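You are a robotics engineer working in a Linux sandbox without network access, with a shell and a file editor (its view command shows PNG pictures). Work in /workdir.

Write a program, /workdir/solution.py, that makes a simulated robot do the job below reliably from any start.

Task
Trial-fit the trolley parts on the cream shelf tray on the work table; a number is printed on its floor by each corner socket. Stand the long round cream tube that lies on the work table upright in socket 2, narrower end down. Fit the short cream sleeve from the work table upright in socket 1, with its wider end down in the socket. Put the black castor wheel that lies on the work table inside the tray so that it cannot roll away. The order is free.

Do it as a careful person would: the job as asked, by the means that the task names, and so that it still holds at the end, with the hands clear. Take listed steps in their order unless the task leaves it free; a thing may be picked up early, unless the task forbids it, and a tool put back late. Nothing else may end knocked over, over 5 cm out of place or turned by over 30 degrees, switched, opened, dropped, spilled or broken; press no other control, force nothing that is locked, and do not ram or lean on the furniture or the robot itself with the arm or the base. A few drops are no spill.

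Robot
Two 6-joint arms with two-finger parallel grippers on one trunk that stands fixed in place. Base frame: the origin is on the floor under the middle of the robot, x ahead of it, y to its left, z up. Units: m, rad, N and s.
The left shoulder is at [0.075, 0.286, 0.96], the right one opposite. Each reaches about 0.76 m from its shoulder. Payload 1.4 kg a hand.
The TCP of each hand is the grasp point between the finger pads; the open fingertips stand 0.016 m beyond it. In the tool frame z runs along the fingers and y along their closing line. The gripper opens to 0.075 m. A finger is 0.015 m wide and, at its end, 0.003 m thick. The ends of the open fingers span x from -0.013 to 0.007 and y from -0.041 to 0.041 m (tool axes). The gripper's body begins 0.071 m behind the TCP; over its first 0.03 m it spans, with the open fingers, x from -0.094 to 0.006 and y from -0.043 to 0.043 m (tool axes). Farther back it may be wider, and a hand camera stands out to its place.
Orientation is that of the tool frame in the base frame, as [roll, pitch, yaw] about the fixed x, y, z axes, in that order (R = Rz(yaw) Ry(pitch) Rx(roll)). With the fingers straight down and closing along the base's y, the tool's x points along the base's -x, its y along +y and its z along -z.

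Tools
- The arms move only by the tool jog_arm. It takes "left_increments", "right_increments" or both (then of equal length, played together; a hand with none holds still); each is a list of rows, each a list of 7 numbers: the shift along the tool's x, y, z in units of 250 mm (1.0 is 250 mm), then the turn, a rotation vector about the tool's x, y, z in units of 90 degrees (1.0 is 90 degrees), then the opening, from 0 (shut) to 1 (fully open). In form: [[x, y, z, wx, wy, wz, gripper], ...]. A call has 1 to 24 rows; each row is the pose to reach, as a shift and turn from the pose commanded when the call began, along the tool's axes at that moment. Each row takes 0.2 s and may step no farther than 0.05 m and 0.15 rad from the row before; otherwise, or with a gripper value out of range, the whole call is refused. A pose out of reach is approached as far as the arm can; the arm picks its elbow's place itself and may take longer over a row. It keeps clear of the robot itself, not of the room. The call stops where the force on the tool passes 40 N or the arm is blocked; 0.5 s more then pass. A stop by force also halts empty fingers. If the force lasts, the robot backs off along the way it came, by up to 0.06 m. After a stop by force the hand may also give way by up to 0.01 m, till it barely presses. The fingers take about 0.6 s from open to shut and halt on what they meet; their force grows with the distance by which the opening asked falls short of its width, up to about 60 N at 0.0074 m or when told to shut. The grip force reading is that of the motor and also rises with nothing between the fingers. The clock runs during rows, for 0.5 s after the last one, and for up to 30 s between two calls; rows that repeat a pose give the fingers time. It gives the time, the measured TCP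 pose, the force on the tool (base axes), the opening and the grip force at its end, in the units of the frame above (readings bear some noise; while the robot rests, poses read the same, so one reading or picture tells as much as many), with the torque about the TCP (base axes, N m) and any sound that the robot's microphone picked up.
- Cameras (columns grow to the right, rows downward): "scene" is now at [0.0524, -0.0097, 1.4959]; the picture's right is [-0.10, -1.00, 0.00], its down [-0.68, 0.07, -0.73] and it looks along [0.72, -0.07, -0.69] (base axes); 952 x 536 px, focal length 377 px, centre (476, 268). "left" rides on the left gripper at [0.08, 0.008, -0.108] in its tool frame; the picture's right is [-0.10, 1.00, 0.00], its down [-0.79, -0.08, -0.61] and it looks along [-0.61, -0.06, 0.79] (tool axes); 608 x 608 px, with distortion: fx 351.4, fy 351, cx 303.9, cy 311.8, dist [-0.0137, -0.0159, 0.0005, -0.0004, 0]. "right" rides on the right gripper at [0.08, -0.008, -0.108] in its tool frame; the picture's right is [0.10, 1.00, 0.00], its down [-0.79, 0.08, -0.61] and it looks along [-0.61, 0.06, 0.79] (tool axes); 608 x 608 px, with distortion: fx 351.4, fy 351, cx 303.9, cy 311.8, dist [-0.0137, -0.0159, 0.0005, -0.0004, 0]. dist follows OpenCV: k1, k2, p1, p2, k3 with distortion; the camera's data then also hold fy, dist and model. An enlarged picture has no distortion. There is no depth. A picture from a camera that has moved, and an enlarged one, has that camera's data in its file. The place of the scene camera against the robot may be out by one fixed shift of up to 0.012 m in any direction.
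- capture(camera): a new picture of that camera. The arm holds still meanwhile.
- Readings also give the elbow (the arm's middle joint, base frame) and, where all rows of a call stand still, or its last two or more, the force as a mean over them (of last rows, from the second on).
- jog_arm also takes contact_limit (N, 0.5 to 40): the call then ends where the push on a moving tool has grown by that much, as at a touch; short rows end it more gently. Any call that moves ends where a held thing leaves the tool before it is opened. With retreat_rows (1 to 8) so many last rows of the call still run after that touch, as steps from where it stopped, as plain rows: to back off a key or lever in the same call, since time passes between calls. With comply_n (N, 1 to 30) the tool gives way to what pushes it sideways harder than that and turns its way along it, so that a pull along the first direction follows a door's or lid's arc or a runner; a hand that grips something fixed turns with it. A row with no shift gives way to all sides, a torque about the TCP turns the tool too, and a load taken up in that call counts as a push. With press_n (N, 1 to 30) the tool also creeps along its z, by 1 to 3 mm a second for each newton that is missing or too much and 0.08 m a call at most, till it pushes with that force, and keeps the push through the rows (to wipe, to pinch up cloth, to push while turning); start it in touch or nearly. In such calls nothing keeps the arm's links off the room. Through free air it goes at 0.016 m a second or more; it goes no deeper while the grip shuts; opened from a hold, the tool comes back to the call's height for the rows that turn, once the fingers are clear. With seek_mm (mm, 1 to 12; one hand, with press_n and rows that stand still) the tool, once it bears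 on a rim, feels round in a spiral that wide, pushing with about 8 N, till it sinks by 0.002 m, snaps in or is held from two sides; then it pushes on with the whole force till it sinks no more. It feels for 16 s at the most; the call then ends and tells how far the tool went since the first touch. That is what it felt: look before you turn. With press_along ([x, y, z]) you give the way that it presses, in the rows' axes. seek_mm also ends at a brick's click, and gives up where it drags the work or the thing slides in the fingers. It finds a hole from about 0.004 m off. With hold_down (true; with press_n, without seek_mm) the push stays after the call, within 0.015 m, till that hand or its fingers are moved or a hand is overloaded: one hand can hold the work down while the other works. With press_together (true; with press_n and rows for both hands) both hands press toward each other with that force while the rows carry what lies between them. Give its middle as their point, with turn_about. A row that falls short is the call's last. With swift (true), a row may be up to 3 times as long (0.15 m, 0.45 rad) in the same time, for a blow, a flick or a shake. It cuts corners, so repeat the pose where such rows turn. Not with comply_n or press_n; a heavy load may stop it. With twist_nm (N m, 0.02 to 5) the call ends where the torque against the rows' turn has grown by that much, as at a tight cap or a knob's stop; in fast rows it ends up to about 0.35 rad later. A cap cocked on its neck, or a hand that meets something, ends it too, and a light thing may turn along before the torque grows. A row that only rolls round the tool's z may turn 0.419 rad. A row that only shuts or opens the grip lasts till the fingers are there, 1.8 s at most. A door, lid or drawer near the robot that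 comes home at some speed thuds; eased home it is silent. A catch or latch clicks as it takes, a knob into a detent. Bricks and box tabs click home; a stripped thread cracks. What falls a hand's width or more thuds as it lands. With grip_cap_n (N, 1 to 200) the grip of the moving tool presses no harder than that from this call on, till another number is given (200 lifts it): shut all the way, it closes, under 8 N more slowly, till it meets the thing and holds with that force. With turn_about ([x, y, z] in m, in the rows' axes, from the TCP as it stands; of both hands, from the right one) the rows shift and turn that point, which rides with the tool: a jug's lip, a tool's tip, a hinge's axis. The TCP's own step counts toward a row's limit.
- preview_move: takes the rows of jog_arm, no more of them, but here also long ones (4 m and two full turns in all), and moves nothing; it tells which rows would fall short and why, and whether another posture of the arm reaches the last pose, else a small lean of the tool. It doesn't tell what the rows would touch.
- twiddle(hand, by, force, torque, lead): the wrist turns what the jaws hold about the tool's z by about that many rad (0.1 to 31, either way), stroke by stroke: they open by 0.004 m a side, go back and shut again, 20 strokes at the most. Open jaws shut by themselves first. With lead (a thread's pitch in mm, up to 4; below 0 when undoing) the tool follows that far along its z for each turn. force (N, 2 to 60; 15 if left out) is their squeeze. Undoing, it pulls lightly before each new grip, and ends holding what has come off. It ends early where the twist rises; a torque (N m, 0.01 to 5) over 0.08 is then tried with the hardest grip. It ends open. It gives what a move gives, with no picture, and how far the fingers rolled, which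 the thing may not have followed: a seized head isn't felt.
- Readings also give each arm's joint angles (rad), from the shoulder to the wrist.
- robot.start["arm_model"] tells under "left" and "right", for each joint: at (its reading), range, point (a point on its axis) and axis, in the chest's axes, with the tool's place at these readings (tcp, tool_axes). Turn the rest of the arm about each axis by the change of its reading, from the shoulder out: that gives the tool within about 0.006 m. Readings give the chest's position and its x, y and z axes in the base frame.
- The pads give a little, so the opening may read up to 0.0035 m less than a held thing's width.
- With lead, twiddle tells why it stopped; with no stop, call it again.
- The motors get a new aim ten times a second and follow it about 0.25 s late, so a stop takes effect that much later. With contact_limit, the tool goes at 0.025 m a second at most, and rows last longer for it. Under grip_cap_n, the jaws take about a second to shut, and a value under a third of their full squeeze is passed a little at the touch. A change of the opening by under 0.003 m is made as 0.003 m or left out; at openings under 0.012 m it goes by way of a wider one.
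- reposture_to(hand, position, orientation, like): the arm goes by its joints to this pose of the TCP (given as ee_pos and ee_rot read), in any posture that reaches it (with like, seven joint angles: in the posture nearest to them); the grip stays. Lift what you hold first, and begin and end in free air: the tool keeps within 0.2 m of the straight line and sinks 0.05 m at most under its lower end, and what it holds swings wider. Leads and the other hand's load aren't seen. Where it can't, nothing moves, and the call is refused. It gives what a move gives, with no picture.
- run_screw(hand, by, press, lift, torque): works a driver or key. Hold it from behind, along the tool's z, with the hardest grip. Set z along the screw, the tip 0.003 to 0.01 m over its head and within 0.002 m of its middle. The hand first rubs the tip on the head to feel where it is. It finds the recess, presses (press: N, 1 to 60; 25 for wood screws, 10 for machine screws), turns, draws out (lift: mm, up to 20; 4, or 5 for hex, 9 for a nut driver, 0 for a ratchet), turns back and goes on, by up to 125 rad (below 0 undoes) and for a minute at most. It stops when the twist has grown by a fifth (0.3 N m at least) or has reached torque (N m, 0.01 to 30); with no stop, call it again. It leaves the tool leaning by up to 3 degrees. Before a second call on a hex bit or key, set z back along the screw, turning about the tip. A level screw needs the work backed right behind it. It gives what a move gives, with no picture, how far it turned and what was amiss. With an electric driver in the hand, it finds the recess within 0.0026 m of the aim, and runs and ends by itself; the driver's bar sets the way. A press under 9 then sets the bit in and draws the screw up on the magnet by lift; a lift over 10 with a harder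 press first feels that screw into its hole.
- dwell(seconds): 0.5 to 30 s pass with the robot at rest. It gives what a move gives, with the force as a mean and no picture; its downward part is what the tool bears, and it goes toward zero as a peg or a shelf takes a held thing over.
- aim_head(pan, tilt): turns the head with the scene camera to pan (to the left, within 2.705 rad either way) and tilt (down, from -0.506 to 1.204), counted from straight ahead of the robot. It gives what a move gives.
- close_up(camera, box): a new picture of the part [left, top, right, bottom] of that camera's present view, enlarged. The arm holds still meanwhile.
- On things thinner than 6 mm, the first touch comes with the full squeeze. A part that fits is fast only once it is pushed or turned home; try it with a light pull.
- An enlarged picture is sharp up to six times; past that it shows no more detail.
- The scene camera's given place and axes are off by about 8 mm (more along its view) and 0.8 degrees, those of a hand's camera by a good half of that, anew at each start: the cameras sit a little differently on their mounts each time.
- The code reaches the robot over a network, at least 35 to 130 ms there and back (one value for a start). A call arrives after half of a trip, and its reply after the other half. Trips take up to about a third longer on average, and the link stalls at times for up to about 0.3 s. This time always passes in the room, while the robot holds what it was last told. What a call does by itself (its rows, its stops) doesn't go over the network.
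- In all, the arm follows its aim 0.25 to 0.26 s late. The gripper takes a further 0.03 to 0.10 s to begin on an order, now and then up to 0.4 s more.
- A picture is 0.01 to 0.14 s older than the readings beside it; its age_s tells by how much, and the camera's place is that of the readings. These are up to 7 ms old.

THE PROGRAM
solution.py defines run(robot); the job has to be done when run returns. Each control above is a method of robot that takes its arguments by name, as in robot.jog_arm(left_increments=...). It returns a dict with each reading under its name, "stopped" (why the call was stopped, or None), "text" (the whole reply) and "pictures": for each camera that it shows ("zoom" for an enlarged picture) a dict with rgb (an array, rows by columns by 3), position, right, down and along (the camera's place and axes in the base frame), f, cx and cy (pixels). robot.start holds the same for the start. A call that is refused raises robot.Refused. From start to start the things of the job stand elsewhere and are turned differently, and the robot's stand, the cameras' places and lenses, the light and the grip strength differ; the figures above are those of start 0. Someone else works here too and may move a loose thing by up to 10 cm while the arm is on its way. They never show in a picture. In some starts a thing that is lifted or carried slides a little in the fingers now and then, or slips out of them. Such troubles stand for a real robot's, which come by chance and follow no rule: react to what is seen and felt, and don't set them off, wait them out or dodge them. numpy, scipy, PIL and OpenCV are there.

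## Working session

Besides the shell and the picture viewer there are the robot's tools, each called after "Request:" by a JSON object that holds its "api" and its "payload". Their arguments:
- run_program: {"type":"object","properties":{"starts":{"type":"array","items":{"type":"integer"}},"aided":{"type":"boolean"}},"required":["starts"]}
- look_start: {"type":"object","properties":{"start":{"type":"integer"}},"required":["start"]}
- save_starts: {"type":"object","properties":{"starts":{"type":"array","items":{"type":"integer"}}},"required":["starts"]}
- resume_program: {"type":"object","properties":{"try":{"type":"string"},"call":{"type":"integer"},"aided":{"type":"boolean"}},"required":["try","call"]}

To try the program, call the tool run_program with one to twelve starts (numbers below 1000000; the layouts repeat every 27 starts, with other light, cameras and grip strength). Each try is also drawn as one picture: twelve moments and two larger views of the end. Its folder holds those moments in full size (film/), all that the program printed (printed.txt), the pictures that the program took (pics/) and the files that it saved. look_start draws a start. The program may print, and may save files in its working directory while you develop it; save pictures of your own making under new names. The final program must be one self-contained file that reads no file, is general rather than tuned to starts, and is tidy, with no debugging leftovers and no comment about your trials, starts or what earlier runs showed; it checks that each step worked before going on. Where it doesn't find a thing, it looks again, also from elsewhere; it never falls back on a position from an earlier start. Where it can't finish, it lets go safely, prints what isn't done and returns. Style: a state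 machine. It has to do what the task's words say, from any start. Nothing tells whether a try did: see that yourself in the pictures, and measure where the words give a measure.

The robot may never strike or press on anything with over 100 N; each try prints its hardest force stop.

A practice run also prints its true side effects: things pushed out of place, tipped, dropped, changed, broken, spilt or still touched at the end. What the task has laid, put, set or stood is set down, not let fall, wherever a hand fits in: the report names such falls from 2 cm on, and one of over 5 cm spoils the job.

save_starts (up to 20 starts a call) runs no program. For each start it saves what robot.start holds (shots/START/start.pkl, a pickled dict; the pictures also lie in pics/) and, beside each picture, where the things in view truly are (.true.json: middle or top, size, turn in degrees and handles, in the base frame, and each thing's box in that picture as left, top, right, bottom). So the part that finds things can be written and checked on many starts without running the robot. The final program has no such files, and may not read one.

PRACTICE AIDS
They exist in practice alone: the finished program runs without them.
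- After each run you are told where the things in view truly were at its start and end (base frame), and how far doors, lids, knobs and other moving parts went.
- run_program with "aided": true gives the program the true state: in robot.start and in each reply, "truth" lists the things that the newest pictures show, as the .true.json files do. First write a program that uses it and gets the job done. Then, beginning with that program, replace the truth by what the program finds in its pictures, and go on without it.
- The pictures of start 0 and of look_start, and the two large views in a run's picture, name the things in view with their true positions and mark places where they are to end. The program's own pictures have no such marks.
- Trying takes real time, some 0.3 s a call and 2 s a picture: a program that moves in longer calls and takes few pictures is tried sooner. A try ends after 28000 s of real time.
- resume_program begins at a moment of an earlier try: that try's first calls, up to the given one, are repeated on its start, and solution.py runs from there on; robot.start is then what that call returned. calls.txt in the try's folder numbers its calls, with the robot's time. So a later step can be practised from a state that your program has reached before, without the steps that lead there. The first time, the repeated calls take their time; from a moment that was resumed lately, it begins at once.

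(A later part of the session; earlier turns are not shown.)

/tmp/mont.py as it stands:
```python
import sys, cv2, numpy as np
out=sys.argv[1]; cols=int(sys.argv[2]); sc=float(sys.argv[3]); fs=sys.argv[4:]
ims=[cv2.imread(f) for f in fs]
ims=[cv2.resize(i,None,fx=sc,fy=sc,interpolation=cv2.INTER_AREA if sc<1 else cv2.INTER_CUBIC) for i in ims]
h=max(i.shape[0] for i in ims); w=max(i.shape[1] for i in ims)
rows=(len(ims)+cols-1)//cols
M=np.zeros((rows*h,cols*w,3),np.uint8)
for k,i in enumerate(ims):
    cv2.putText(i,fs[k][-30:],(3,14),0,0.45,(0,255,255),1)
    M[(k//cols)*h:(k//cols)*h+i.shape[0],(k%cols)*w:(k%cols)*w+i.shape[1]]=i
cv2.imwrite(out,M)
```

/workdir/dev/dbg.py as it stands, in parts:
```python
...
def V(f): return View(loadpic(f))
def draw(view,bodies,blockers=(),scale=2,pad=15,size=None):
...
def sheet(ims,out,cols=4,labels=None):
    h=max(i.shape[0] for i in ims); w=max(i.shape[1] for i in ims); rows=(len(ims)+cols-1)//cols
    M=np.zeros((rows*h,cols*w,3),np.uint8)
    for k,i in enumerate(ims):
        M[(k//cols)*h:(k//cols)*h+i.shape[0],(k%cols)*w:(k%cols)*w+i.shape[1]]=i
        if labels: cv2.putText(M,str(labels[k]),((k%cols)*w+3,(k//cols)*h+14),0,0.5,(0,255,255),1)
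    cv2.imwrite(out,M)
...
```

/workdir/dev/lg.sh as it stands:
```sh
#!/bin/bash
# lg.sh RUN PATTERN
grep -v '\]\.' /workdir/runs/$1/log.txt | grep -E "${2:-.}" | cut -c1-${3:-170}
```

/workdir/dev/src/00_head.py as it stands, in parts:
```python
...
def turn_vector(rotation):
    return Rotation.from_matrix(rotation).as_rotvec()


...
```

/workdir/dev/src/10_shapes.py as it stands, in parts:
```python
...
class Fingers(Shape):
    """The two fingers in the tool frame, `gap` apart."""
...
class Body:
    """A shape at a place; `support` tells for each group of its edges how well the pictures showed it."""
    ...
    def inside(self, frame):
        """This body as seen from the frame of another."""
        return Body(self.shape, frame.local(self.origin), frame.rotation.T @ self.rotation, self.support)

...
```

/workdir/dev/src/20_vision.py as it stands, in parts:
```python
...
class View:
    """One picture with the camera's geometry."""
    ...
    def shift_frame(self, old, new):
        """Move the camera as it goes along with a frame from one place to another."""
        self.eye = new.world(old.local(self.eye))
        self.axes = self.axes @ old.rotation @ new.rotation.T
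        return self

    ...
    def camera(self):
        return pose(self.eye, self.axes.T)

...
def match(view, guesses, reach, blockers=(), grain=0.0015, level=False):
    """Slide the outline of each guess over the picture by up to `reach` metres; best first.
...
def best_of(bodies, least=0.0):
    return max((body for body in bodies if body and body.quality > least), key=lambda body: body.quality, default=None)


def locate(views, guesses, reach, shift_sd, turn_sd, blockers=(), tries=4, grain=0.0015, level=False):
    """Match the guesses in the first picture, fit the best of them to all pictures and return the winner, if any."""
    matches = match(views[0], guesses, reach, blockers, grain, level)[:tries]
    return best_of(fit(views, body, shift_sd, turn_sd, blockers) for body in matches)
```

```bash
/workdir/dev/lg.sh 021_start24 'move|tray|left|pinched|TROUBLE|SHORT|reach|entered|upright|pushed|depth|released' 200 | grep -v '^left_\|^right_'
```

```text
[0] calib left ([7.9, 1.3, -9.8], 0.86)
[14] tray [498.7, 367.4, 805.0] -54.9 0.83 {3: 0, 4: 1, 1: 2, 2: 3} pulled [0.0, 0.0, 0.0] true [0.506, 0.363, 0.771]
[14] move castor wheel right [0.   0.   0.79 0.8  1.  ] [390.0, 245.0, 792.0] False
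[42] TROUBLE the right arm was stopped: stopped in row 2 (right hand): the force on the tool passed its limit at 40 N (the readings are from after the stop); the commanded pose is now the measured one
[62] tray [498.7, 367.4, 805.0] -54.9 0.83 {3: 0, 4: 1, 1: 2, 2: 3} pulled [0.0, 0.0, 0.0] true [0.506, 0.363, 0.771]
[62] move castor wheel right [0.   0.   0.79 0.8  1.  ] [390.0, 245.0, 792.0] False
[92]   released ([0.385, 0.251, 0.792], [0.0, 0.0, 1.0])
[107] tray [498.7, 367.4, 805.0] -54.9 0.83 {3: 0, 4: 1, 1: 2, 2: 3} pulled [-0.0, 0.0, 0.0] true [0.506, 0.363, 0.771]
[107] tray left [-65.5, -46.0, 0.0] [287.3, 219.0, 798.0]
[113]   pinched 0.0174 [2.4, 2.5, -1.0]
[113]   left [-65.5, -46.0, 0.0] [-2.7, 0.1, 2.3]
[114]   left [-20.8, -6.5, -0.7] [7.4, 1.8, -0.1]
[115]   left [-19.3, -4.6, -0.4] [9.8, 6.3, 0.8]
[116]   left [-16.5, -1.9, -0.2] [11.8, 4.8, 0.6]
[117]   left [-16.3, -1.7, -0.1] [11.9, 4.2, 0.4]
[118]   left [-16.0, -1.5, -0.1] [13.2, 3.8, -0.7]
[120] SHORT t: 188.3
[135] tray [453.7, 218.9, 805.0] -77.6 0.78 {3: 0, 4: 1, 1: 2, 2: 3} pulled [-45.0, -148.5, 0.0] true [0.46, 0.215, 0.771]
[135] tray left [-3.8, 137.8, 0.0] [442.0, 38.9, 798.0]
[142]   pinched 0.018 [1.5, 0.6, -1.7]
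[142]   left [-3.8, 137.8, 0.0] [-3.0, 2.3, 0.5]
[144]   left [2.1, -1.4, 1.7] [3.1, -3.0, 1.7]
[159] tray [445.4, 366.0, 805.0] -78.1 0.78 {3: 0, 4: 1, 1: 2, 2: 3} pulled [-53.3, -1.3, 0.0] true [0.452, 0.362, 0.771]
[159] move short sleeve left [0.05 0.01 0.94 0.2  1.  ] [724.2, 256.3, 785.0] True
[194]   entered rtz [-1.4, -0.6, -16.1] (15.5, 4, [0.73, 0.251, 0.785]) [-4.3, 0.5, 2.6]
[195]   upright rtz [5.7, -0.0, -15.7] (15.5, 0, [0.738, 0.25, 0.785]) [5.9, -0.6, 1.7]
[197]   depth (0.58, [0.0, 0.7, 16.0]) by readings [-4.5, -3.9, 15.7] true (15.5, 0, [0.738, 0.25, 0.785])
[198]   pushed 14 [0.0, 0.0, -3.3] [-0.2, -0.6, -0.6] [-3.3, 0.4, 0.7]
[200]   depth (0.64, [-0.0, -0.1, 18.8]) by readings [-4.6, -3.8, 18.7] true (18.5, 0, [0.738, 0.25, 0.785])
[201]   pushed 17 [-0.7, 0.0, -1.7] [0.1, -0.0, -0.1] [-4.0, -0.2, 0.6]
[203]   depth (0.69, [-0.0, -0.1, 20.5]) by readings [-4.0, -3.3, 20.4] true (20.5, 0, [0.737, 0.25, 0.785])
[206]   released ([0.737, 0.25, 0.811], 0)
[220] tray [451.3, 363.9, 805.0] -77.7 0.72 {3: 0, 4: 1, 1: 2, 2: 3} pulled [-47.4, -3.5, 0.0] true [0.458, 0.359, 0.771]
[220] tray left [49.6, -6.3, 0.0] [365.5, 522.5, 798.0]
[226]   pinched 0.0167 [-1.5, -0.0, -0.8]
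[226]   left [49.6, -6.3, 0.0] [-1.2, -0.7, 1.3]
[227]   left [8.3, 1.9, 0.3] [-5.9, -1.9, 1.5]
[228]   left [5.8, 1.2, 0.2] [-5.5, -0.8, 1.7]
[229]   left [3.1, 1.5, 0.2] [-4.8, -1.3, 1.5]
[249] tray [490.8, 355.8, 805.0] -79.2 0.8 {3: 0, 4: 1, 1: 2, 2: 3} pulled [-7.9, -11.6, 0.0] true [0.498, 0.351, 0.771]
[249] move long tube right [0.08 0.   2.09 0.5  0.  ] [285.0, 35.0, 777.5] False
[282] SHORT t: 432.1
[282] TROUBLE the right hand fell short of its way
[297]   released ([0.573, 0.016, 0.778], 90)
[311] tray [490.8, 355.8, 805.0] -79.2 0.8 {3: 0, 4: 1, 1: 2, 2: 3} pulled [-7.9, -11.6, 0.0] true [0.498, 0.351, 0.771]
[311] move long tube right [0.15 0.   2.09 0.2  0.  ] [250.0, 35.0, 777.5] False
[336] SHORT t: 510.7
[349]   released ([0.445, 0.096, 0.778], 90)
[364] tray [490.8, 355.8, 805.0] -79.2 0.8 {3: 0, 4: 1, 1: 2, 2: 3} pulled [-7.9, -11.6, 0.0] true [0.498, 0.351, 0.771]
[364] move long tube left [0.06 0.   1.22 0.   1.  ] [705.6, 564.6, 785.0] True
[399]   entered rtz [-0.1, -0.5, -15.3] (15.0, 4, [0.713, 0.559, 0.785]) [-0.7, 0.3, 2.7]
[400]   upright rtz [6.6, -0.9, -15.6] (15.0, 1, [0.72, 0.562, 0.785]) [0.2, 0.0, 2.3]
[402]   depth (0.55, [0.1, 0.3, 15.3]) by readings [-6.1, 1.8, 15.8] true (15.0, 1, [0.72, 0.562, 0.785])
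[403]   pushed 14 [-2.1, -0.4, -3.6] [0.3, -0.4, -0.0] [-2.3, 0.2, 1.9]
[405]   depth None by readings [-2.4, 1.0, 20.2] true (19.0, 0, [0.717, 0.561, 0.785])
[406]   pushed 17 [0.2, 0.6, -1.1] [0.0, 0.1, -0.1] [-7.4, -2.5, 1.9]
[408]   depth None by readings [-3.1, 0.6, 21.2] true (20.0, 0, [0.718, 0.56, 0.785])
[411]   released ([0.718, 0.56, 0.955], 0)
[431] tray [493.7, 359.0, 805.0] -79.7 0.71 {3: 0, 4: 1, 1: 2, 2: 3} pulled [-5.1, -8.3, 0.0] true [0.501, 0.354, 0.771]
```

View /workdir/runs/021_start24/film.png

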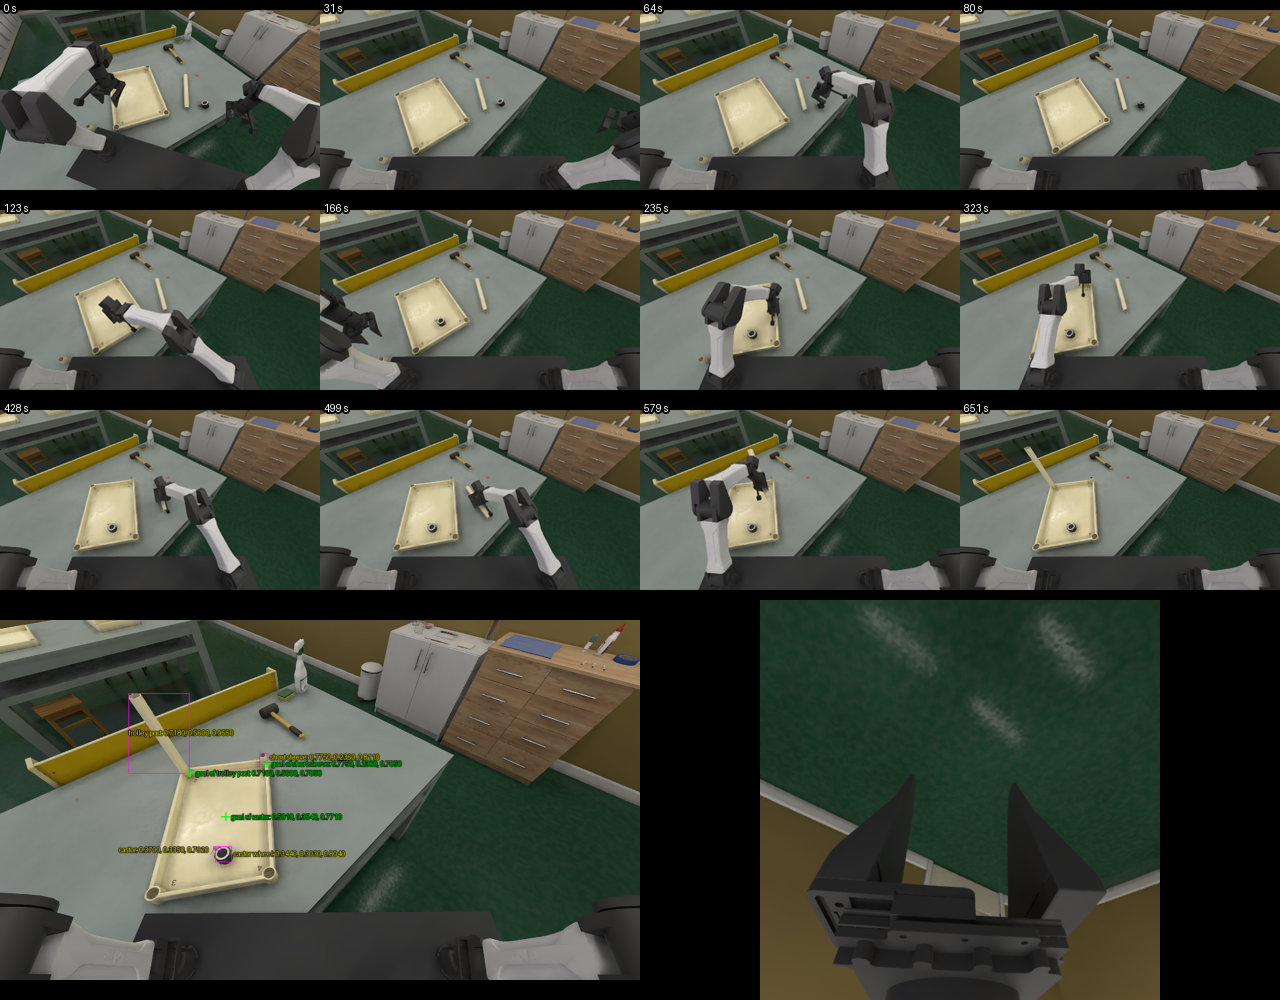

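```bash
cd /workdir/runs/021_start24; awk -F'[][]' '$2>=14 && $2<=45' log.txt | grep -v cand | cut -c1-220 | grep -v '^left_\|^right_'; echo; awk '/^\[107\] tray left/,/^\[135\] tray/' log.txt | grep -v cand | cut -c1-250;  grep -A12 -E '^\[(282|336)\] SHORT' log.txt | grep 'reach\|ee_pos\|ee_rot' | cut -c1-300
```

```text
[14] tray [498.7, 367.4, 805.0] -54.9 0.83 {3: 0, 4: 1, 1: 2, 2: 3} pulled [0.0, 0.0, 0.0] true [0.506, 0.363, 0.771]
[14]    castor wheel [543.5, -161.2, 788.9] q 0.73 lean 26.5 head 78.5 err [-3.5, 6.8, -0.1] None  
[14]    short sleeve [150.8, 522.2, 787.0] q 0.69 lean 0.3 head 80.2 err [-7.2, 3.2, 0.0] 0  [-647.4, 146.2, -45.0]
[14]    trolley post [646.1, -8.0, 778.2] q 0.83 lean 90.4 head 11.2 err [-5.9, 5.0, 1.2] 90  [-129.3, -686.9, -25.7]
[14] == CHOOSE
[14] move castor wheel right [0.   0.   0.79 0.8  1.  ] [390.0, 245.0, 792.0] False
[14] == PICK
[15].    jog 24 [225.5, -52.7, -47.6] miss [-3.9, 2.2, 3.3] [-1.5, 1.9, -1.3]
[16].    jog 24 [237.1, 177.2, -62.2] miss [-4.4, -2.3, 4.3] [-5.9, 1.3, -1.0]
[17].    jog 17 [52.9, 229.0, -47.7] miss [-2.7, -3.3, 2.7] [-4.9, -1.8, -0.3]
[18] calib right None
[18]   sight Wheel (0.77, [-0.8, 3.1, 10.2], [-2.7, 1.5, 2.6])
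[18]   off 0.08 [-3.8, 2.6, 14.2] [-0.3, -0.7, -0.5]
[19].    jog 6 [14.8, 18.6, -54.5] miss [2.8, -0.9, 2.0] [-0.9, -0.1, 1.2]
[20].    jog 2 [-2.8, 0.9, -2.0] miss [1.8, 1.2, 1.2] [-1.1, -0.8, 0.9]
[21] calib right None
[21]   sight Wheel (0.76, [0.2, -2.4, -0.9], [-1.9, 2.8, 1.9])
[21]   off 0.035 [2.3, -1.1, -0.6] [-0.1, 0.3, -0.1]
[22].    jog 4 [9.1, 5.8, -32.8] miss [-4.6, -1.9, 3.7] [-7.5, -3.5, 3.7]
[23].    jog 2 [4.6, 1.9, -3.7] miss [-4.2, -1.7, 3.4] [-8.4, -2.4, 6.2]
[24].    jog 2 [4.2, 1.7, -3.4] miss [-4.1, -1.6, 3.3] [-3.1, -2.5, 9.2]
[25] calib right None
[25]   sight Wheel (0.76, [-0.4, -1.8, -0.6], [-2.1, 0.7, 2.1])
[25]   off 0 [-2.4, -4.4, 3.9] [0.9, -0.9, -0.2]
[26].    jog 2 [5.7, 1.0, -2.4] miss [-5.7, -0.8, 2.5] [-7.9, -3.4, 9.8]
[27].    jog 2 [5.7, 0.8, -2.5] miss [-5.5, -0.7, 2.4] [-10.3, -3.9, 11.7]
[28].    jog 2 [5.5, 0.7, -2.4] miss [-5.2, -0.8, 2.3] [-6.9, -3.5, 14.3]
[29] calib right None
[29]   sight Wheel (0.77, [-0.2, -0.4, 0.2], [-2.1, 0.5, 2.0])
[29]   off 0 [-2.3, -4.4, 3.8] [0.8, -0.8, -0.2]
[30].    jog 2 [5.7, 0.9, -2.3] miss [-5.0, -1.3, 2.2] [-11.3, -4.5, 14.9]
[31].    jog 2 [5.0, 1.3, -2.2] miss [-4.9, -0.8, 2.1] [-7.2, -3.5, 18.7]
[32].    jog 2 [4.9, 0.8, -2.1] miss [-4.7, -0.8, 1.9] [-12.7, -4.5, 19.1]
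[33] calib right None
[33]   sight Wheel (0.77, [-0.6, -0.7, 0.4], [-2.1, 0.4, 2.0])
[33]   off 0 [-2.5, -4.3, 3.6] [0.9, -0.8, -0.4]
[34].    jog 2 [5.7, 1.1, -2.0] miss [-5.5, -1.3, 1.7] [-13.1, -4.4, 20.8]
[35].    jog 2 [5.5, 1.3, -1.7] miss [-5.3, -1.2, 1.4] [-20.6, -6.8, 22.4]
[36].    jog 2 [5.3, 1.2, -1.4] miss [-5.0, -1.3, 1.3] [-21.7, -7.0, 23.9]
[37] calib right None
[37]   sight Wheel (0.77, [-0.0, -0.5, 0.5], [-2.0, 0.2, 2.0])
[37]   off 0 [-2.7, -4.2, 3.3] [1.2, -0.7, -0.5]
[38].    jog 2 [5.5, 1.2, -1.7] miss [-5.4, -1.1, 1.4] [-16.5, -7.4, 25.4]
[39].    jog 2 [5.4, 1.1, -1.4] miss [-5.2, -1.1, 1.4] [-17.6, -6.6, 25.5]
[40].    jog 2 [5.2, 1.1, -1.4] miss [-5.0, -0.8, 1.3] [-16.0, -6.2, 28.3]
[41] calib right None
[41]   sight Wheel (0.77, [-0.3, -0.2, 0.7], [-2.0, 0.4, 1.9])
[41]   off 0 [-2.6, -4.2, 3.3] [0.9, -0.8, -0.4]
[42] TEXT t: 60.8
[42].    jog 2 [5.5, 1.1, -1.9] miss [-33.1, -9.0, 1.4] [0.9, 0.4, 1.2]
[42] TROUBLE the right arm was stopped: stopped in row 2 (right hand): the force on the tool passed its limit at 40 N (the readings are from after the stop); the commanded pose is now the measured one
[42] == RECOVER
[43].    jog 1 [0.0, 0.0, 0.0] miss [0.6, 0.1, 0.3] [-0.5, -0.8, 3.6]
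[44].    jog 10 [-6.8, -10.6, 98.4] miss [12.7, 5.8, -11.8] [-1.6, 0.6, -1.6]
[44] == SURVEY
[45].    jog 24 [-113.4, -317.8, 71.5] miss [3.2, 1.6, 3.2] [-4.0, 2.0, -3.3]

[107] tray left [-65.5, -46.0, 0.0] [287.3, 219.0, 798.0]
[108].    jog 24 [211.1, -33.9, -68.6] miss [0.0, 2.7, 3.7] [-0.3, 0.6, 2.3]
[109].    jog 24 [90.9, -197.8, -68.6] miss [0.3, 1.6, 3.4] [-0.1, 0.3, 1.1]
[110].    jog 10 [-19.8, -79.5, -24.6] miss [-0.3, 2.3, 2.7] [0.1, 0.5, 1.5]
[111].    jog 4 [0.3, -2.3, -32.7] miss [0.9, -0.2, -0.3] [-0.5, 1.1, 1.6]
[112].    jog 4 [-0.9, 0.2, -29.7] miss [-0.4, 0.5, -0.5] [-0.5, -0.3, 1.7]
[113].    jog 1 [0.0, 0.0, 0.0] miss [2.8, 2.0, -0.5] [-2.7, 0.1, 2.3]
[113]   pinched 0.0174 [2.4, 2.5, -1.0]
[113]   left [-65.5, -46.0, 0.0] [-2.7, 0.1, 2.3]
[114].    jog 17 [-65.5, -46.0, 0.0] miss [20.8, 6.5, 0.7] [7.4, 1.8, -0.1]
[114]   left [-20.8, -6.5, -0.7] [7.4, 1.8, -0.1]
[115].    jog 6 [-20.8, -6.5, -0.7] miss [19.3, 4.6, 0.4] [9.8, 6.3, 0.8]
[115]   left [-19.3, -4.6, -0.4] [9.8, 6.3, 0.8]
[116].    jog 5 [-19.3, -4.6, -0.4] miss [16.5, 1.9, 0.2] [11.8, 4.8, 0.6]
[116]   left [-16.5, -1.9, -0.2] [11.8, 4.8, 0.6]
[117].    jog 5 [-16.5, -1.9, -0.2] miss [16.3, 1.7, 0.1] [11.9, 4.2, 0.4]
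[117]   left [-16.3, -1.7, -0.1] [11.9, 4.2, 0.4]
[118].    jog 5 [-16.3, -1.7, -0.1] miss [16.0, 1.5, 0.1] [13.2, 3.8, -0.7]
[118]   left [-16.0, -1.5, -0.1] [13.2, 3.8, -0.7]
[119].    jog 5 [-16.0, -1.5, -0.1] miss [16.2, 1.5, 0.1] [13.6, 4.0, 1.0]
[120].    jog 1 [0.0, 0.0, 0.0] miss [-38.2, -23.2, -0.1] [4.5, -0.6, 1.2]
[120] SHORT t: 188.3
left_ee_pos: [0.2022, 0.1538, 0.797]
left_ee_rot: [-3.075, -0.279, 2.3]
left_contact_force: [4.5, -0.6, 1.2]
left_mean force: [7.89, 1.27, 1.31]
left_ft_torque: [0.04, -0.26, -0.2]
left_width: 0.0555
left_gripper_force: 1.0
left_joint angles: [0.775, 0.461, 0.0, 2.15, 0.813, 1.522, -0.065]
left_elbow: [0.1581, 0.2038, 1.196]
right_ee_pos: [-0.0011, -0.5349, 1.0152]
right_ee_rot: [3.138, 0.087, 1.337]
right_contact_force: [0.1, -1.6, 0.2]
right_mean force: [-0.14, -1.26, 0.14]
right_ft_t
[121].    jog 7 [0.0, 0.0, 70.0] miss [-15.7, 4.8, 0.6] [-1.0, -0.4, -2.7]
[121] == SURVEY
[122].    jog 24 [90.2, 198.8, 57.3] miss [-3.2, -2.4, -1.8] [2.2, -0.5, 0.0]
[123].    jog 24 [-163.6, 176.3, 66.3] miss [-3.8, -3.5, -4.4] [1.3, -1.1, -2.0]
[124].    jog 11 [-107.6, 0.0, 28.8] miss [-1.8, -2.1, -5.5] [1.0, -0.1, -1.5]
[135] tray [453.7, 218.9, 805.0] -77.6 0.78 {3: 0, 4: 1, 1: 2, 2: 3} pulled [-45.0, -148.5, 0.0] true [0.46, 0.215, 0.771]
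left_ee_pos: [0.0062, 0.533, 1.0205]
left_ee_rot: [-3.131, 0.152, -1.353]
right_ee_pos: [0.5465, -0.0482, 0.8109]
right_ee_rot: [-3.068, 0.328, -2.943]
left_ee_pos: [0.0061, 0.5322, 1.0207]
left_ee_rot: [-3.131, 0.152, -1.351]
right_ee_pos: [0.5236, -0.0218, 0.8205]
right_ee_rot: [-3.113, 0.426, -2.653]
```

```bash
cd /workdir/runs/021_start24; awk '/^\[249\] move/,/^\[350\]/' log.txt | grep -v 'cand\|^left_\|^right_[cfwgem]\|calib\|==\|sleeve\|castor' | cut -c1-200 | head -120
```

```text
[249] move long tube right [0.08 0.   2.09 0.5  0.  ] [285.0, 35.0, 777.5] False
[250].    jog 24 [240.5, -66.7, -42.5] miss [0.3, 3.7, 3.3] [-1.3, 0.8, -0.1]
[251].    jog 24 [258.1, 195.6, -57.2] miss [-2.0, 1.2, 3.6] [-5.7, 1.6, -0.8]
[252].    jog 24 [21.7, 373.3, -65.9] miss [0.1, 1.3, 6.6] [-3.7, -3.9, 0.4]
[253]   sight Round (0.8, [-3.2, -1.8, 11.3], [0.8, 1.6, 1.3])
[253]   off 0.08 [-0.8, -4.2, 18.8] [1.1, 1.7, 1.5]
[254].    jog 7 [33.0, 2.6, -54.7] miss [-0.5, 0.9, 0.7] [-4.8, -2.0, 0.0]
[255]   sight Round (0.82, [-1.3, -4.3, -0.4], [0.2, -0.1, 0.3])
[255]   off 0.035 [-1.2, -5.7, 0.2] [0.1, 0.4, 0.2]
[256].    jog 4 [19.3, -2.0, -30.0] miss [1.0, 1.1, 3.8] [-7.6, -3.5, 1.5]
[257].    jog 2 [-1.0, -1.1, -3.8] miss [2.3, 0.5, 2.7] [-6.6, -3.9, 2.0]
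[258].    jog 2 [-2.3, -0.5, -2.7] miss [2.4, 0.6, 2.8] [4.0, 2.0, 4.3]
[259]   sight Round (0.83, [-0.3, -1.4, -0.2], [-0.0, -0.0, -0.1])
[259]   off 0 [3.3, -1.4, 0.9] [0.1, 0.3, 0.1]
[260].    jog 2 [-2.0, -1.9, -2.5] miss [1.8, 1.9, 2.1] [-1.9, -1.4, 3.0]
[261].    jog 2 [-1.8, -1.9, -2.1] miss [1.8, 1.6, 2.1] [3.5, 2.8, 3.9]
[262].    jog 2 [-1.8, -1.6, -2.1] miss [1.8, 1.3, 1.9] [-2.6, -1.3, 3.6]
[263]   sight Round (0.81, [0.2, -0.3, 0.0], [0.0, 0.1, 0.0])
[263]   off 0 [2.9, -1.3, 0.7] [0.4, 0.6, -0.2]
[264].    jog 2 [-1.9, -1.7, -2.1] miss [1.5, 1.8, 1.7] [-5.3, -2.7, 4.0]
[265]   sight Round (0.81, [0.6, 0.1, 0.2], [-0.0, 0.0, -0.0])
[265]   off 0 [3.0, -1.3, 0.7] [0.2, 0.5, -0.2]
[266].    jog 2 [-1.9, -1.7, -2.1] miss [2.1, 1.3, 2.0] [0.4, 1.2, 4.6]
[267].    jog 2 [-2.1, -1.3, -2.0] miss [2.0, 1.3, 2.0] [0.4, 0.5, 5.1]
[268].    jog 2 [-2.0, -1.3, -2.0] miss [1.9, 1.2, 1.9] [-3.8, -1.7, 4.8]
[269]   sight Round (0.81, [0.1, -0.5, 0.1], [-0.0, 0.0, -0.0])
[269]   off 0 [3.0, -1.3, 0.7] [0.2, 0.5, -0.2]
[270].    jog 2 [-1.9, -1.7, -2.1] miss [1.9, 1.4, 2.2] [-1.0, -0.1, 3.8]
[271].    jog 2 [-1.9, -1.4, -2.2] miss [1.9, 1.4, 2.1] [-1.7, 0.0, 5.4]
[272].    jog 2 [-1.9, -1.4, -2.1] miss [1.8, 1.0, 1.7] [-8.8, -5.2, 5.2]
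[273]   sight Round (0.82, [0.3, -0.6, 0.0], [0.0, 0.2, 0.0])
[273]   off 0 [2.9, -1.3, 0.7] [0.2, 0.6, -0.1]
[274].    jog 2 [-1.9, -1.6, -2.1] miss [1.8, 1.6, 2.3] [-1.7, -0.2, 5.1]
[275].    jog 2 [-1.8, -1.6, -2.3] miss [1.8, 1.5, 2.3] [-0.3, 1.0, 5.1]
[276].    jog 2 [-1.8, -1.5, -2.3] miss [1.5, 1.3, 2.1] [2.4, 1.9, 5.8]
[277]   sight Round (0.82, [0.4, -0.3, -0.1], [-0.0, -0.1, -0.0])
[277]   off 0 [2.9, -1.3, 0.7] [0.2, 0.6, -0.2]
[278].    jog 2 [-1.9, -1.7, -2.1] miss [1.8, 1.5, 1.9] [1.4, 1.1, 5.5]
[279]   sight Round (0.81, [0.2, -0.1, 0.1], [0.0, -0.0, 0.0])
[279]   off 0 [2.9, -1.3, 0.6] [0.1, 0.5, -0.1]
[280].    jog 2 [-1.9, -1.7, -2.0] miss [1.5, 1.4, 1.8] [-2.3, 0.3, 5.6]
[281].    jog 1 [0.0, 0.0, 0.0] miss [-2.7, 6.3, -0.9] [-4.7, 0.1, 5.3]
[282].    jog 8 [0.0, 0.0, 80.0] miss [-22.6, -22.3, -41.0] [-3.9, -3.6, -0.3]
[282] SHORT t: 432.1
[282] TROUBLE the right hand fell short of its way
[283].    jog 6 [0.0, 0.0, 50.0] miss [-1.6, -1.0, 0.9] [-0.9, -0.5, 0.4]
[284].    jog 24 [-26.5, 21.8, -5.2] miss [1.6, -4.4, -12.1] [7.1, 3.4, -1.3]
[285].    jog 9 [-22.7, -1.8, -4.9] miss [1.4, -2.2, -12.9] [4.9, 3.6, -0.1]
[286]   held (0.77, [73.7, 3.5, -32.0], [0.3, -4.7, 0.6]) 0.0338
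[287].    jog 11 [-1.3, -0.8, -51.9] miss [3.0, 2.5, 17.0] [0.4, 0.5, 1.6]
[287]   above [3.0, 2.5, 32.0] [0.4, 0.5, 1.6]
[288].    jog 4 [0.0, 0.0, -8.0] miss [0.6, 0.2, -0.5] [-1.1, 0.1, 1.8]
[288].    lower [39.0, 8.5, 0.0]
[289].    jog 4 [0.0, 0.0, -8.0] miss [-0.1, -0.3, -0.4] [-1.7, -0.3, 1.6]
[289].    lower [39.0, 16.9, 0.0]
[290].    jog 4 [0.0, 0.0, -8.0] miss [0.3, 0.1, -0.3] [0.5, 1.0, 1.1]
[290].    lower [39.0, 25.2, 0.0]
[291].    jog 4 [0.0, 0.0, -8.0] miss [0.2, 0.5, 4.9] [1.5, 1.3, 3.4]
[291].    lower [39.0, 28.3, 4.9]
[292].    jog 4 [0.0, 0.0, -8.0] miss [0.0, 0.6, 6.4] [-0.5, -0.4, 5.9]
[292].    lower [39.0, 29.9, 11.3]
[293].    jog 4 [0.0, 0.0, -8.0] miss [0.1, -0.1, 7.6] [-1.2, -1.2, 9.8]
[293].    lower [39.0, 30.3, 18.9]
[294].    jog 3 [0.0, 0.0, 18.9] miss [0.5, -0.4, -17.6] [0.7, 0.2, 0.1]
[294]   down [4.6, 3.1, 3.0] [0.7, 0.2, 0.1]
[295]   release long tube ([0.572, 0.018, 0.779], 89)
[296].    jog 1 [0.0, 0.0, 0.0] miss [2.0, -1.4, 1.6] [-3.2, -2.2, 1.1]
[297]   released ([0.573, 0.016, 0.778], 90)
[298].    jog 8 [-32.8, -18.5, 70.6] miss [1.6, 0.1, -10.3] [4.5, 2.5, -0.4]
[299].    jog 24 [-38.4, -398.3, 79.8] miss [-0.7, 1.2, -2.4] [5.2, -1.9, 0.7]
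[300].    jog 24 [-292.4, -142.5, 70.5] miss [1.2, -0.5, 0.2] [0.8, -1.1, -1.3]
[301].    jog 14 [-135.0, 55.8, 32.9] miss [0.9, -2.1, 1.3] [0.3, -2.6, 0.4]
[311] tray [490.8, 355.8, 805.0] -79.2 0.8 {3: 0, 4: 1, 1: 2, 2: 3} pulled [-7.9, -11.6, 0.0] true [0.498, 0.351, 0.771]
[311]    trolley post [567.7, 21.2, 777.5] q 0.8 lean 90.2 head 30.4 err [-5.3, 5.2, -0.5] 90  [-284.5, -629.4, -26.9]
[311] move long tube right [0.15 0.   2.09 0.2  0.  ] [250.0, 35.0, 777.5] False
[312].    jog 24 [259.8, -59.0, -45.8] miss [-6.2, 3.3, 0.4] [-3.6, 4.1, -3.0]
[313].    jog 24 [256.3, 235.8, -63.0] miss [-5.6, -1.1, -0.0] [-5.8, 1.1, -0.3]
[314].    jog 21 [-6.3, 349.9, -63.1] miss [-0.6, -2.4, 3.8] [-3.0, -3.0, 0.1]
[315]   sight Round (0.98, [24.4, -3.7, -2.7], [-0.1, -1.5, -0.2])
[315]   off 0.08 [25.1, -1.7, -2.0] [-0.2, -1.5, -0.2]
[316].    jog 4 [-19.1, -13.0, -10.2] miss [0.2, -0.0, -10.1] [0.1, 0.0, 0.6]
[317].    jog 2 [-0.2, 0.0, 10.1] miss [-1.1, -0.1, -2.3] [3.8, 2.1, -0.5]
[318]   sight Round (0.94, [4.5, -0.7, -5.6], [-0.1, 1.2, -0.2])
[318]   off 0.08 [2.4, -0.7, -4.3] [-0.2, 1.2, -0.4]
[319].    jog 5 [16.0, 8.5, -36.6] miss [-1.7, -0.2, 10.7] [-4.7, -2.7, 0.0]
[320].    jog 2 [1.7, 0.2, -10.7] miss [1.4, 1.3, 1.4] [-4.5, -3.1, 0.4]
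[321]   sight Round (0.72, [-2.5, -3.2, 2.8], [0.1, -0.3, 0.2])
[321]   off 0.035 [-0.4, -4.0, 2.4] [0.2, 0.2, 0.2]
[322].    jog 5 [18.3, 6.2, -32.3] miss [-0.5, 2.2, 2.5] [-5.1, -2.7, 1.6]
[323].    jog 2 [0.5, -2.2, -2.5] miss [2.1, 1.6, 1.8] [0.4, 0.2, 1.6]
[324].    jog 2 [-2.1, -1.6, -1.8] miss [2.2, 1.4, 1.6] [-0.6, 1.6, 2.8]
[325]   sight Round (0.76, [-3.4, -2.3, 1.5], [0.0, 0.1, 0.1])
[325]   off 0 [-0.3, -2.6, 1.7] [0.2, 0.5, -0.0]
[326].    jog 2 [2.3, -1.6, -1.3] miss [-2.0, 1.4, 1.1] [-5.7, -2.8, 2.7]
[327]   sight Round (0.75, [-2.9, 0.0, 1.7], [0.1, 0.1, 0.1])
[327]   off 0 [-3.2, -2.6, 3.3] [0.3, 0.4, 0.1]
[328].    jog 2 [5.1, 0.0, -1.3] miss [-4.6, -0.2, 1.7] [-7.3, -3.2, 3.2]
[329].    jog 2 [4.6, 0.2, -1.7] miss [-1.7, 0.6, 1.4] [-6.6, -3.4, 5.0]
[330]   sight Round (0.76, [7.1, -0.1, -4.1], [0.0, 0.0, 0.1])
[330]   off 0 [6.8, -1.7, -2.2] [0.6, -0.6, 0.2]
[331].    jog 2 [-5.1, -5.1, -1.4] miss [4.7, 4.7, 1.4] [5.6, 3.2, 4.7]
[332].    jog 2 [-4.7, -4.7, -1.4] miss [4.3, 4.1, 0.9] [3.3, 3.5, 5.3]
[333].    jog 2 [-4.3, -4.1, -0.9] miss [4.1, 3.8, 0.8] [2.7, 3.2, 3.0]
[334]   sight Round (0.75, [-2.8, -0.8, 2.0], [-0.0, -0.1, -0.1])
[334]   off 0 [2.2, -1.8, -0.3] [0.4, 1.5, -0.4]
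[335].    jog 1 [0.0, 0.0, 0.0] miss [-2.5, 1.7, -0.2] [1.7, 3.8, 3.4]
[336].    jog 8 [0.0, 0.0, 80.0] miss [-9.9, -15.5, -33.3] [-3.9, -2.8, -3.6]
[336] SHORT t: 510.7
[337]   held (0.77, [133.9, 2.5, -72.4], [0.1, -2.2, 0.2]) 0.0338
[338].    jog 20 [-126.0, 93.9, 32.8] miss [5.0, -0.5, 3.6] [4.5, 5.6, -0.3]
[339]   held (0.76, [133.8, 2.4, -72.6], [-0.0, 0.1, -0.1]) 0.0338
[340].    jog 13 [-5.0, 0.5, -68.5] miss [2.9, 1.0, 12.9] [-0.6, -2.3, 0.1]
[340]   above [2.9, 1.0, 27.9] [-0.6, -2.3, 0.1]
[341].    jog 4 [0.0, 0.0, -8.0] miss [0.3, 0.5, -0.4] [1.2, 2.3, 0.9]
[341].    lower [34.9, 8.4, 0.0]
[342].    jog 4 [0.0, 0.0, -8.0] miss [-0.2, 0.2, -0.3] [0.0, -1.0, 1.1]
[342].    lower [34.9, 16.7, 0.0]
[343].    jog 4 [0.0, 0.0, -8.0] miss [0.5, 0.5, 1.2] [0.7, -0.3, 1.5]
[343].    lower [34.9, 23.5, 1.2]
[344].    jog 4 [0.0, 0.0, -8.0] miss [0.2, 0.0, 4.5] [-0.8, -0.6, 3.5]
```

```bash
cd /workdir/runs/021_start24; grep calib log.txt | head -30 | tr '\n' ' '; ls pics | head -30 | tr '\n' ' '; ls snap | head -8; python /tmp/mont.py /tmp/m.png 3 0.5 snap/018_* snap/021_* snap/029_*
```

```text
[0] calib left ([7.9, 1.3, -9.8], 0.86) [0] calib right None [18] calib right None [21] calib right None [25] calib right None [29] calib right None [33] calib right None [37] calib right None [41] calib right None [66] calib right None [68] calib right None [71] calib right None [75] calib right None [78] calib right None [92] calib right None [253] calib right None [255] calib right None [259] calib right None [263] calib right None [265] calib right None [269] calib right None [273] calib right None [277] calib right None [279] calib right None [297] calib right None [315] calib right None [318] calib right None [321] calib right None [325] calib right None [327] calib right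 None 000_left.json 000_left.png 000_right.json 000_right.png 000_scene.json 000_scene.png 009_scene.json 009_scene.png 010_zoom.json 010_zoom.png 011_zoom.json 011_zoom.png 012_zoom.json 012_zoom.png 013_zoom.json 013_zoom.png 014_zoom.json 014_zoom.png 015_zoom.json 015_zoom.png 016_zoom.json 016_zoom.png 017_zoom.json 017_zoom.png 024_right.json 024_right.png 028_right.json 028_right.png 032_right.json 032_right.png 018_1.jpg
021_2.jpg
025_3.jpg
029_4.jpg
033_5.jpg
037_6.jpg
041_7.jpg
066_8.jpg
```

```bash
cd /workdir/dev; cat > /tmp/c1.py <<'E'
import sys; sys.path.insert(0,'/workdir/dev')
from dbg import *
st=pickle.load(open('/workdir/shots/24/start.pkl','rb'))
class R: start=st
arm=Arm.__new__(Arm); arm.name='right'; arm.readings=st
cam=View(st['pictures']['right']).camera.inside(arm.reading)
ims=[]
for f in ('000_right','024_right','028_right'):
    view=V('021_start24/pics/'+f); view.shift_frame(view.camera,cam)
    for reach in (0.018,0.03):
      guesses=[Body(Fingers(0.075), d*view.axes[2], np.eye(3)) for d in (0,-0.007,0.007,-0.014,0.014)]
      ms=match(view,guesses,reach,(),0.001)
      fs=[fit([view],b,0.006,0.001) for b in ms]
      print(f,reach,[(round(b.quality,2),(b.origin*1000).round(1).tolist()) for b in fs])
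    ims.append(draw(view,[best_of(fs)],size=600,pad=40))
sheet(ims,'/tmp/m.png',3)
E
python /tmp/c1.py
```

```text
000_right 0.018 [(0.6, [-3.4, 2.3, 5.6]), (0.6, [-3.4, 2.3, 5.6]), (0.61, [-3.4, 2.3, 5.6]), (0.51, [5.7, -3.1, -9.9]), (0.6, [-3.4, 2.3, 5.5])]
000_right 0.03 [(0.6, [-3.4, 2.3, 5.6]), (0.6, [-3.4, 2.3, 5.6]), (0.61, [-3.4, 2.3, 5.6]), (0.51, [5.7, -3.1, -9.9]), (0.6, [-3.4, 2.3, 5.5])]
024_right 0.018 [(0.64, [-3.5, 2.3, 5.6]), (0.61, [-3.5, 2.3, 5.6]), (0.61, [-3.5, 2.3, 5.7]), (0.63, [-3.4, 2.3, 5.4]), (0.47, [5.3, -2.9, -9.3])]
024_right 0.03 [(0.64, [-3.5, 2.3, 5.6]), (0.61, [-3.5, 2.3, 5.6]), (0.61, [-3.5, 2.3, 5.7]), (0.63, [-3.4, 2.3, 5.4]), (0.47, [5.3, -2.9, -9.3])]
028_right 0.018 [(0.61, [-3.5, 2.3, 5.6]), (0.63, [-3.4, 2.3, 5.6]), (0.63, [-3.5, 2.3, 5.7]), (0.63, [-3.4, 2.3, 5.5]), (0.39, [-0.1, 4.3, -9.9])]
028_right 0.03 [(0.61, [-3.5, 2.3, 5.6]), (0.63, [-3.4, 2.3, 5.6]), (0.63, [-3.5, 2.3, 5.7]), (0.63, [-3.4, 2.3, 5.5]), (0.39, [-0.1, 4.3, -9.9])]
```

View /tmp/m.png

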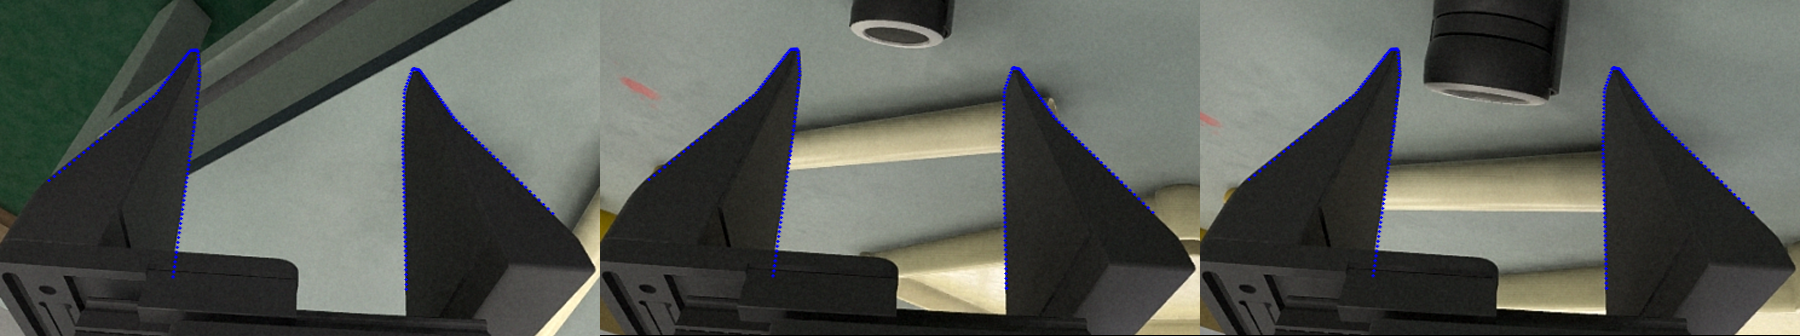

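```bash
cd /workdir/dev; cat > /tmp/c2.py <<'E'
import sys,os; sys.path.insert(0,'/workdir/dev')
from dbg import *
for s in sorted(map(int,os.listdir('/workdir/shots'))):
  st=pickle.load(open(f'/workdir/shots/{s}/start.pkl','rb')); out=[]
  for name in ('left','right'):
    arm=Arm.__new__(Arm); arm.name=name; arm.readings=st
    view=View(st['pictures'][name]); cam=view.camera.inside(arm.reading); view.shift_frame(view.camera,cam)
    guesses=[Body(Fingers(0.075), d*view.axes[2], np.eye(3)) for d in (0,-0.007,0.007,-0.014,0.014)]
    a=locate([view],guesses,0.018,0.006,0.001,tries=3,grain=0.001)
    b=fit([view],a,0.006,0.006)
    out.append(f'{a.quality:.2f} {b.quality:.2f} {np.degrees(turn_vector(b.rotation)).round(1)} {((b.origin-a.origin)*1000).round(1)}')
  print(s,' | '.join(out))
E
python /tmp/c2.py
```

```text
0 0.81 0.89 [ 0.1  0.1 -0.3] [ 0.1 -0.2 -0. ] | 0.84 0.84 [ 0.1 -0.1 -0. ] [-0. -0. -0.]
1 0.93 0.92 [-0.  -0.  -0.1] [ 0. -0. -0.] | 0.87 0.87 [ 0.3 -0.1  0. ] [-0.  -0.   0.1]
2 0.86 0.87 [-0.2 -0.4 -0. ] [-0.1  0.  -0.1] | 0.78 0.86 [ 0.1 -0.4  0.2] [-0.1  0.1 -0.1]
3 0.89 0.90 [ 0.  -0.1 -0.1] [-0.  -0.1 -0. ] | 0.90 0.91 [ 0.2 -0.2  0.2] [ 0.   0.  -0.1]
4 0.87 0.93 [-0.2  0.2  0. ] [ 0.1  0.  -0. ] | 0.82 0.89 [ 0.4 -0.1 -0.1] [-0.1 -0.1  0.3]
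5 0.90 0.90 [-0.1 -0.1 -0.2] [-0.  -0.1 -0. ] | 0.74 0.83 [ 0.2 -0.4 -0.1] [-0.2 -0.1  0. ]
6 0.75 0.88 [ 0.1 -0.2 -0.3] [-0.  -0.2 -0. ] | 0.88 0.90 [0.1 0.2 0. ] [ 0.1  0.  -0. ]
7 0.91 0.92 [-0.2  0.1  0. ] [ 0.   0.  -0.1] | 0.89 0.89 [ 0.  -0.   0.2] [ 0.   0.1 -0. ]
8 0.71 0.88 [-0.5 -0.3  0.1] [-0.1  0.1  0.4] | 0.69 0.91 [ 0.6  0.4 -0.1] [-0.1 -0.1 -0.1]
9 0.85 0.91 [ 0.3 -0.1 -0.1] [-0.  -0.1  0.1] | 0.81 0.92 [ 0.2  0.3 -0.1] [ 0.1 -0.1 -0.1]
10 0.87 0.91 [-0.  -0.2 -0.2] [-0.  -0.1  0. ] | 0.85 0.88 [ 0.1 -0.1  0.2] [ 0.   0.1 -0. ]
11 0.91 0.91 [-0.1 -0.1 -0.2] [-0.  -0.1 -0. ] | 0.89 0.90 [-0.  -0.2  0.1] [-0.1  0.  -0. ]
12 0.80 0.87 [ 0.1 -0.  -0.3] [ 0.  -0.2 -0. ] | 0.75 0.88 [ 0.4  0.2 -0.2] [-0.  -0.1  0. ]
13 0.84 0.90 [-0.3 -0.1 -0. ] [ 0.   0.  -0.1] | 0.85 0.91 [-0.1 -0.1  0.2] [-0.   0.1 -0. ]
14 0.85 0.89 [ 0.1 -0.1 -0.2] [-0.  -0.1  0. ] | 0.83 0.88 [-0.1 -0.2  0.1] [-0.1  0.1 -0. ]
15 0.88 0.87 [-0.1 -0.3  0.1] [-0.1  0.1 -0. ] | 0.82 0.87 [ 0.3 -0.4 -0.1] [-0.1 -0.1  0.1]
16 0.92 0.92 [-0.1  0.1 -0.2] [ 0.1 -0.1 -0. ] | 0.86 0.90 [ 0.2 -0.   0.2] [ 0.   0.1 -0. ]
17 0.86 0.93 [ 0.1  0.1 -0.2] [ 0.  -0.1  0. ] | 0.80 0.93 [ 0.3  0.3 -0.1] [ 0.  -0.1  0. ]
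18 0.84 0.88 [ 0.1 -0.2 -0.1] [-0.1 -0.  -0. ] | 0.78 0.92 [-0.1 -0.3  0.3] [-0.1  0.2 -0.1]
19 0.89 0.93 [ 0.  -0.1 -0.3] [ 0.  -0.2 -0. ] | 0.79 0.90 [ 0.4  0.  -0. ] [-0. -0.  0.]
20 0.90 0.90 [-0.1 -0.2 -0.1] [-0.  -0.  -0.1] | 0.86 0.88 [ 0.2 -0.1  0. ] [-0.  -0.   0.1]
21 0.90 0.89 [ 0.   0.  -0.1] [ 0.  -0.1  0. ] | 0.81 0.93 [0.  0.1 0.3] [0.  0.2 0.1]
22 0.86 0.94 [ 0.1 -0.3 -0.1] [-0.1 -0.1  0. ] | 0.79 0.82 [ 0.1 -0.   0.3] [ 0.   0.1 -0. ]
23 0.67 0.89 [ 0.3 -0.2 -0.3] [-0.1 -0.3  0.2] | 0.85 0.90 [ 0.2 -0.3  0. ] [-0.1 -0.   0. ]
24 0.86 0.90 [-0.1  0.1 -0.3] [ 0.1 -0.1 -0. ] | 0.62 0.89 [-0.4 -0.3  0.4] [-0.1  0.4  0.4]
25 0.86 0.89 [-0.2 -0.1  0. ] [-0.   0.   0.1] | 0.83 0.87 [ 0.2 -0.3  0.1] [-0.   0.  -0.1]
26 0.82 0.86 [-0.1 -0.4 -0. ] [-0.1 -0.  -0. ] | 0.89 0.93 [-0.1 -0.2  0.2] [-0.   0.1 -0.1]
27 0.89 0.94 [ 0.  -0.1 -0.2] [-0.1 -0.1  0. ] | 0.86 0.92 [-0.  -0.5  0.2] [-0.1  0.1 -0.1]
28 0.85 0.90 [ 0.2  0.  -0.2] [-0.  -0.1  0.1] | 0.85 0.90 [ 0.4 -0.2  0.1] [-0.   0.   0.1]
29 0.84 0.90 [ 0.3 -0.  -0.1] [-0.  -0.1  0.1] | 0.86 0.93 [ 0.  -0.5 -0.1] [-0.2 -0.   0.1]
```

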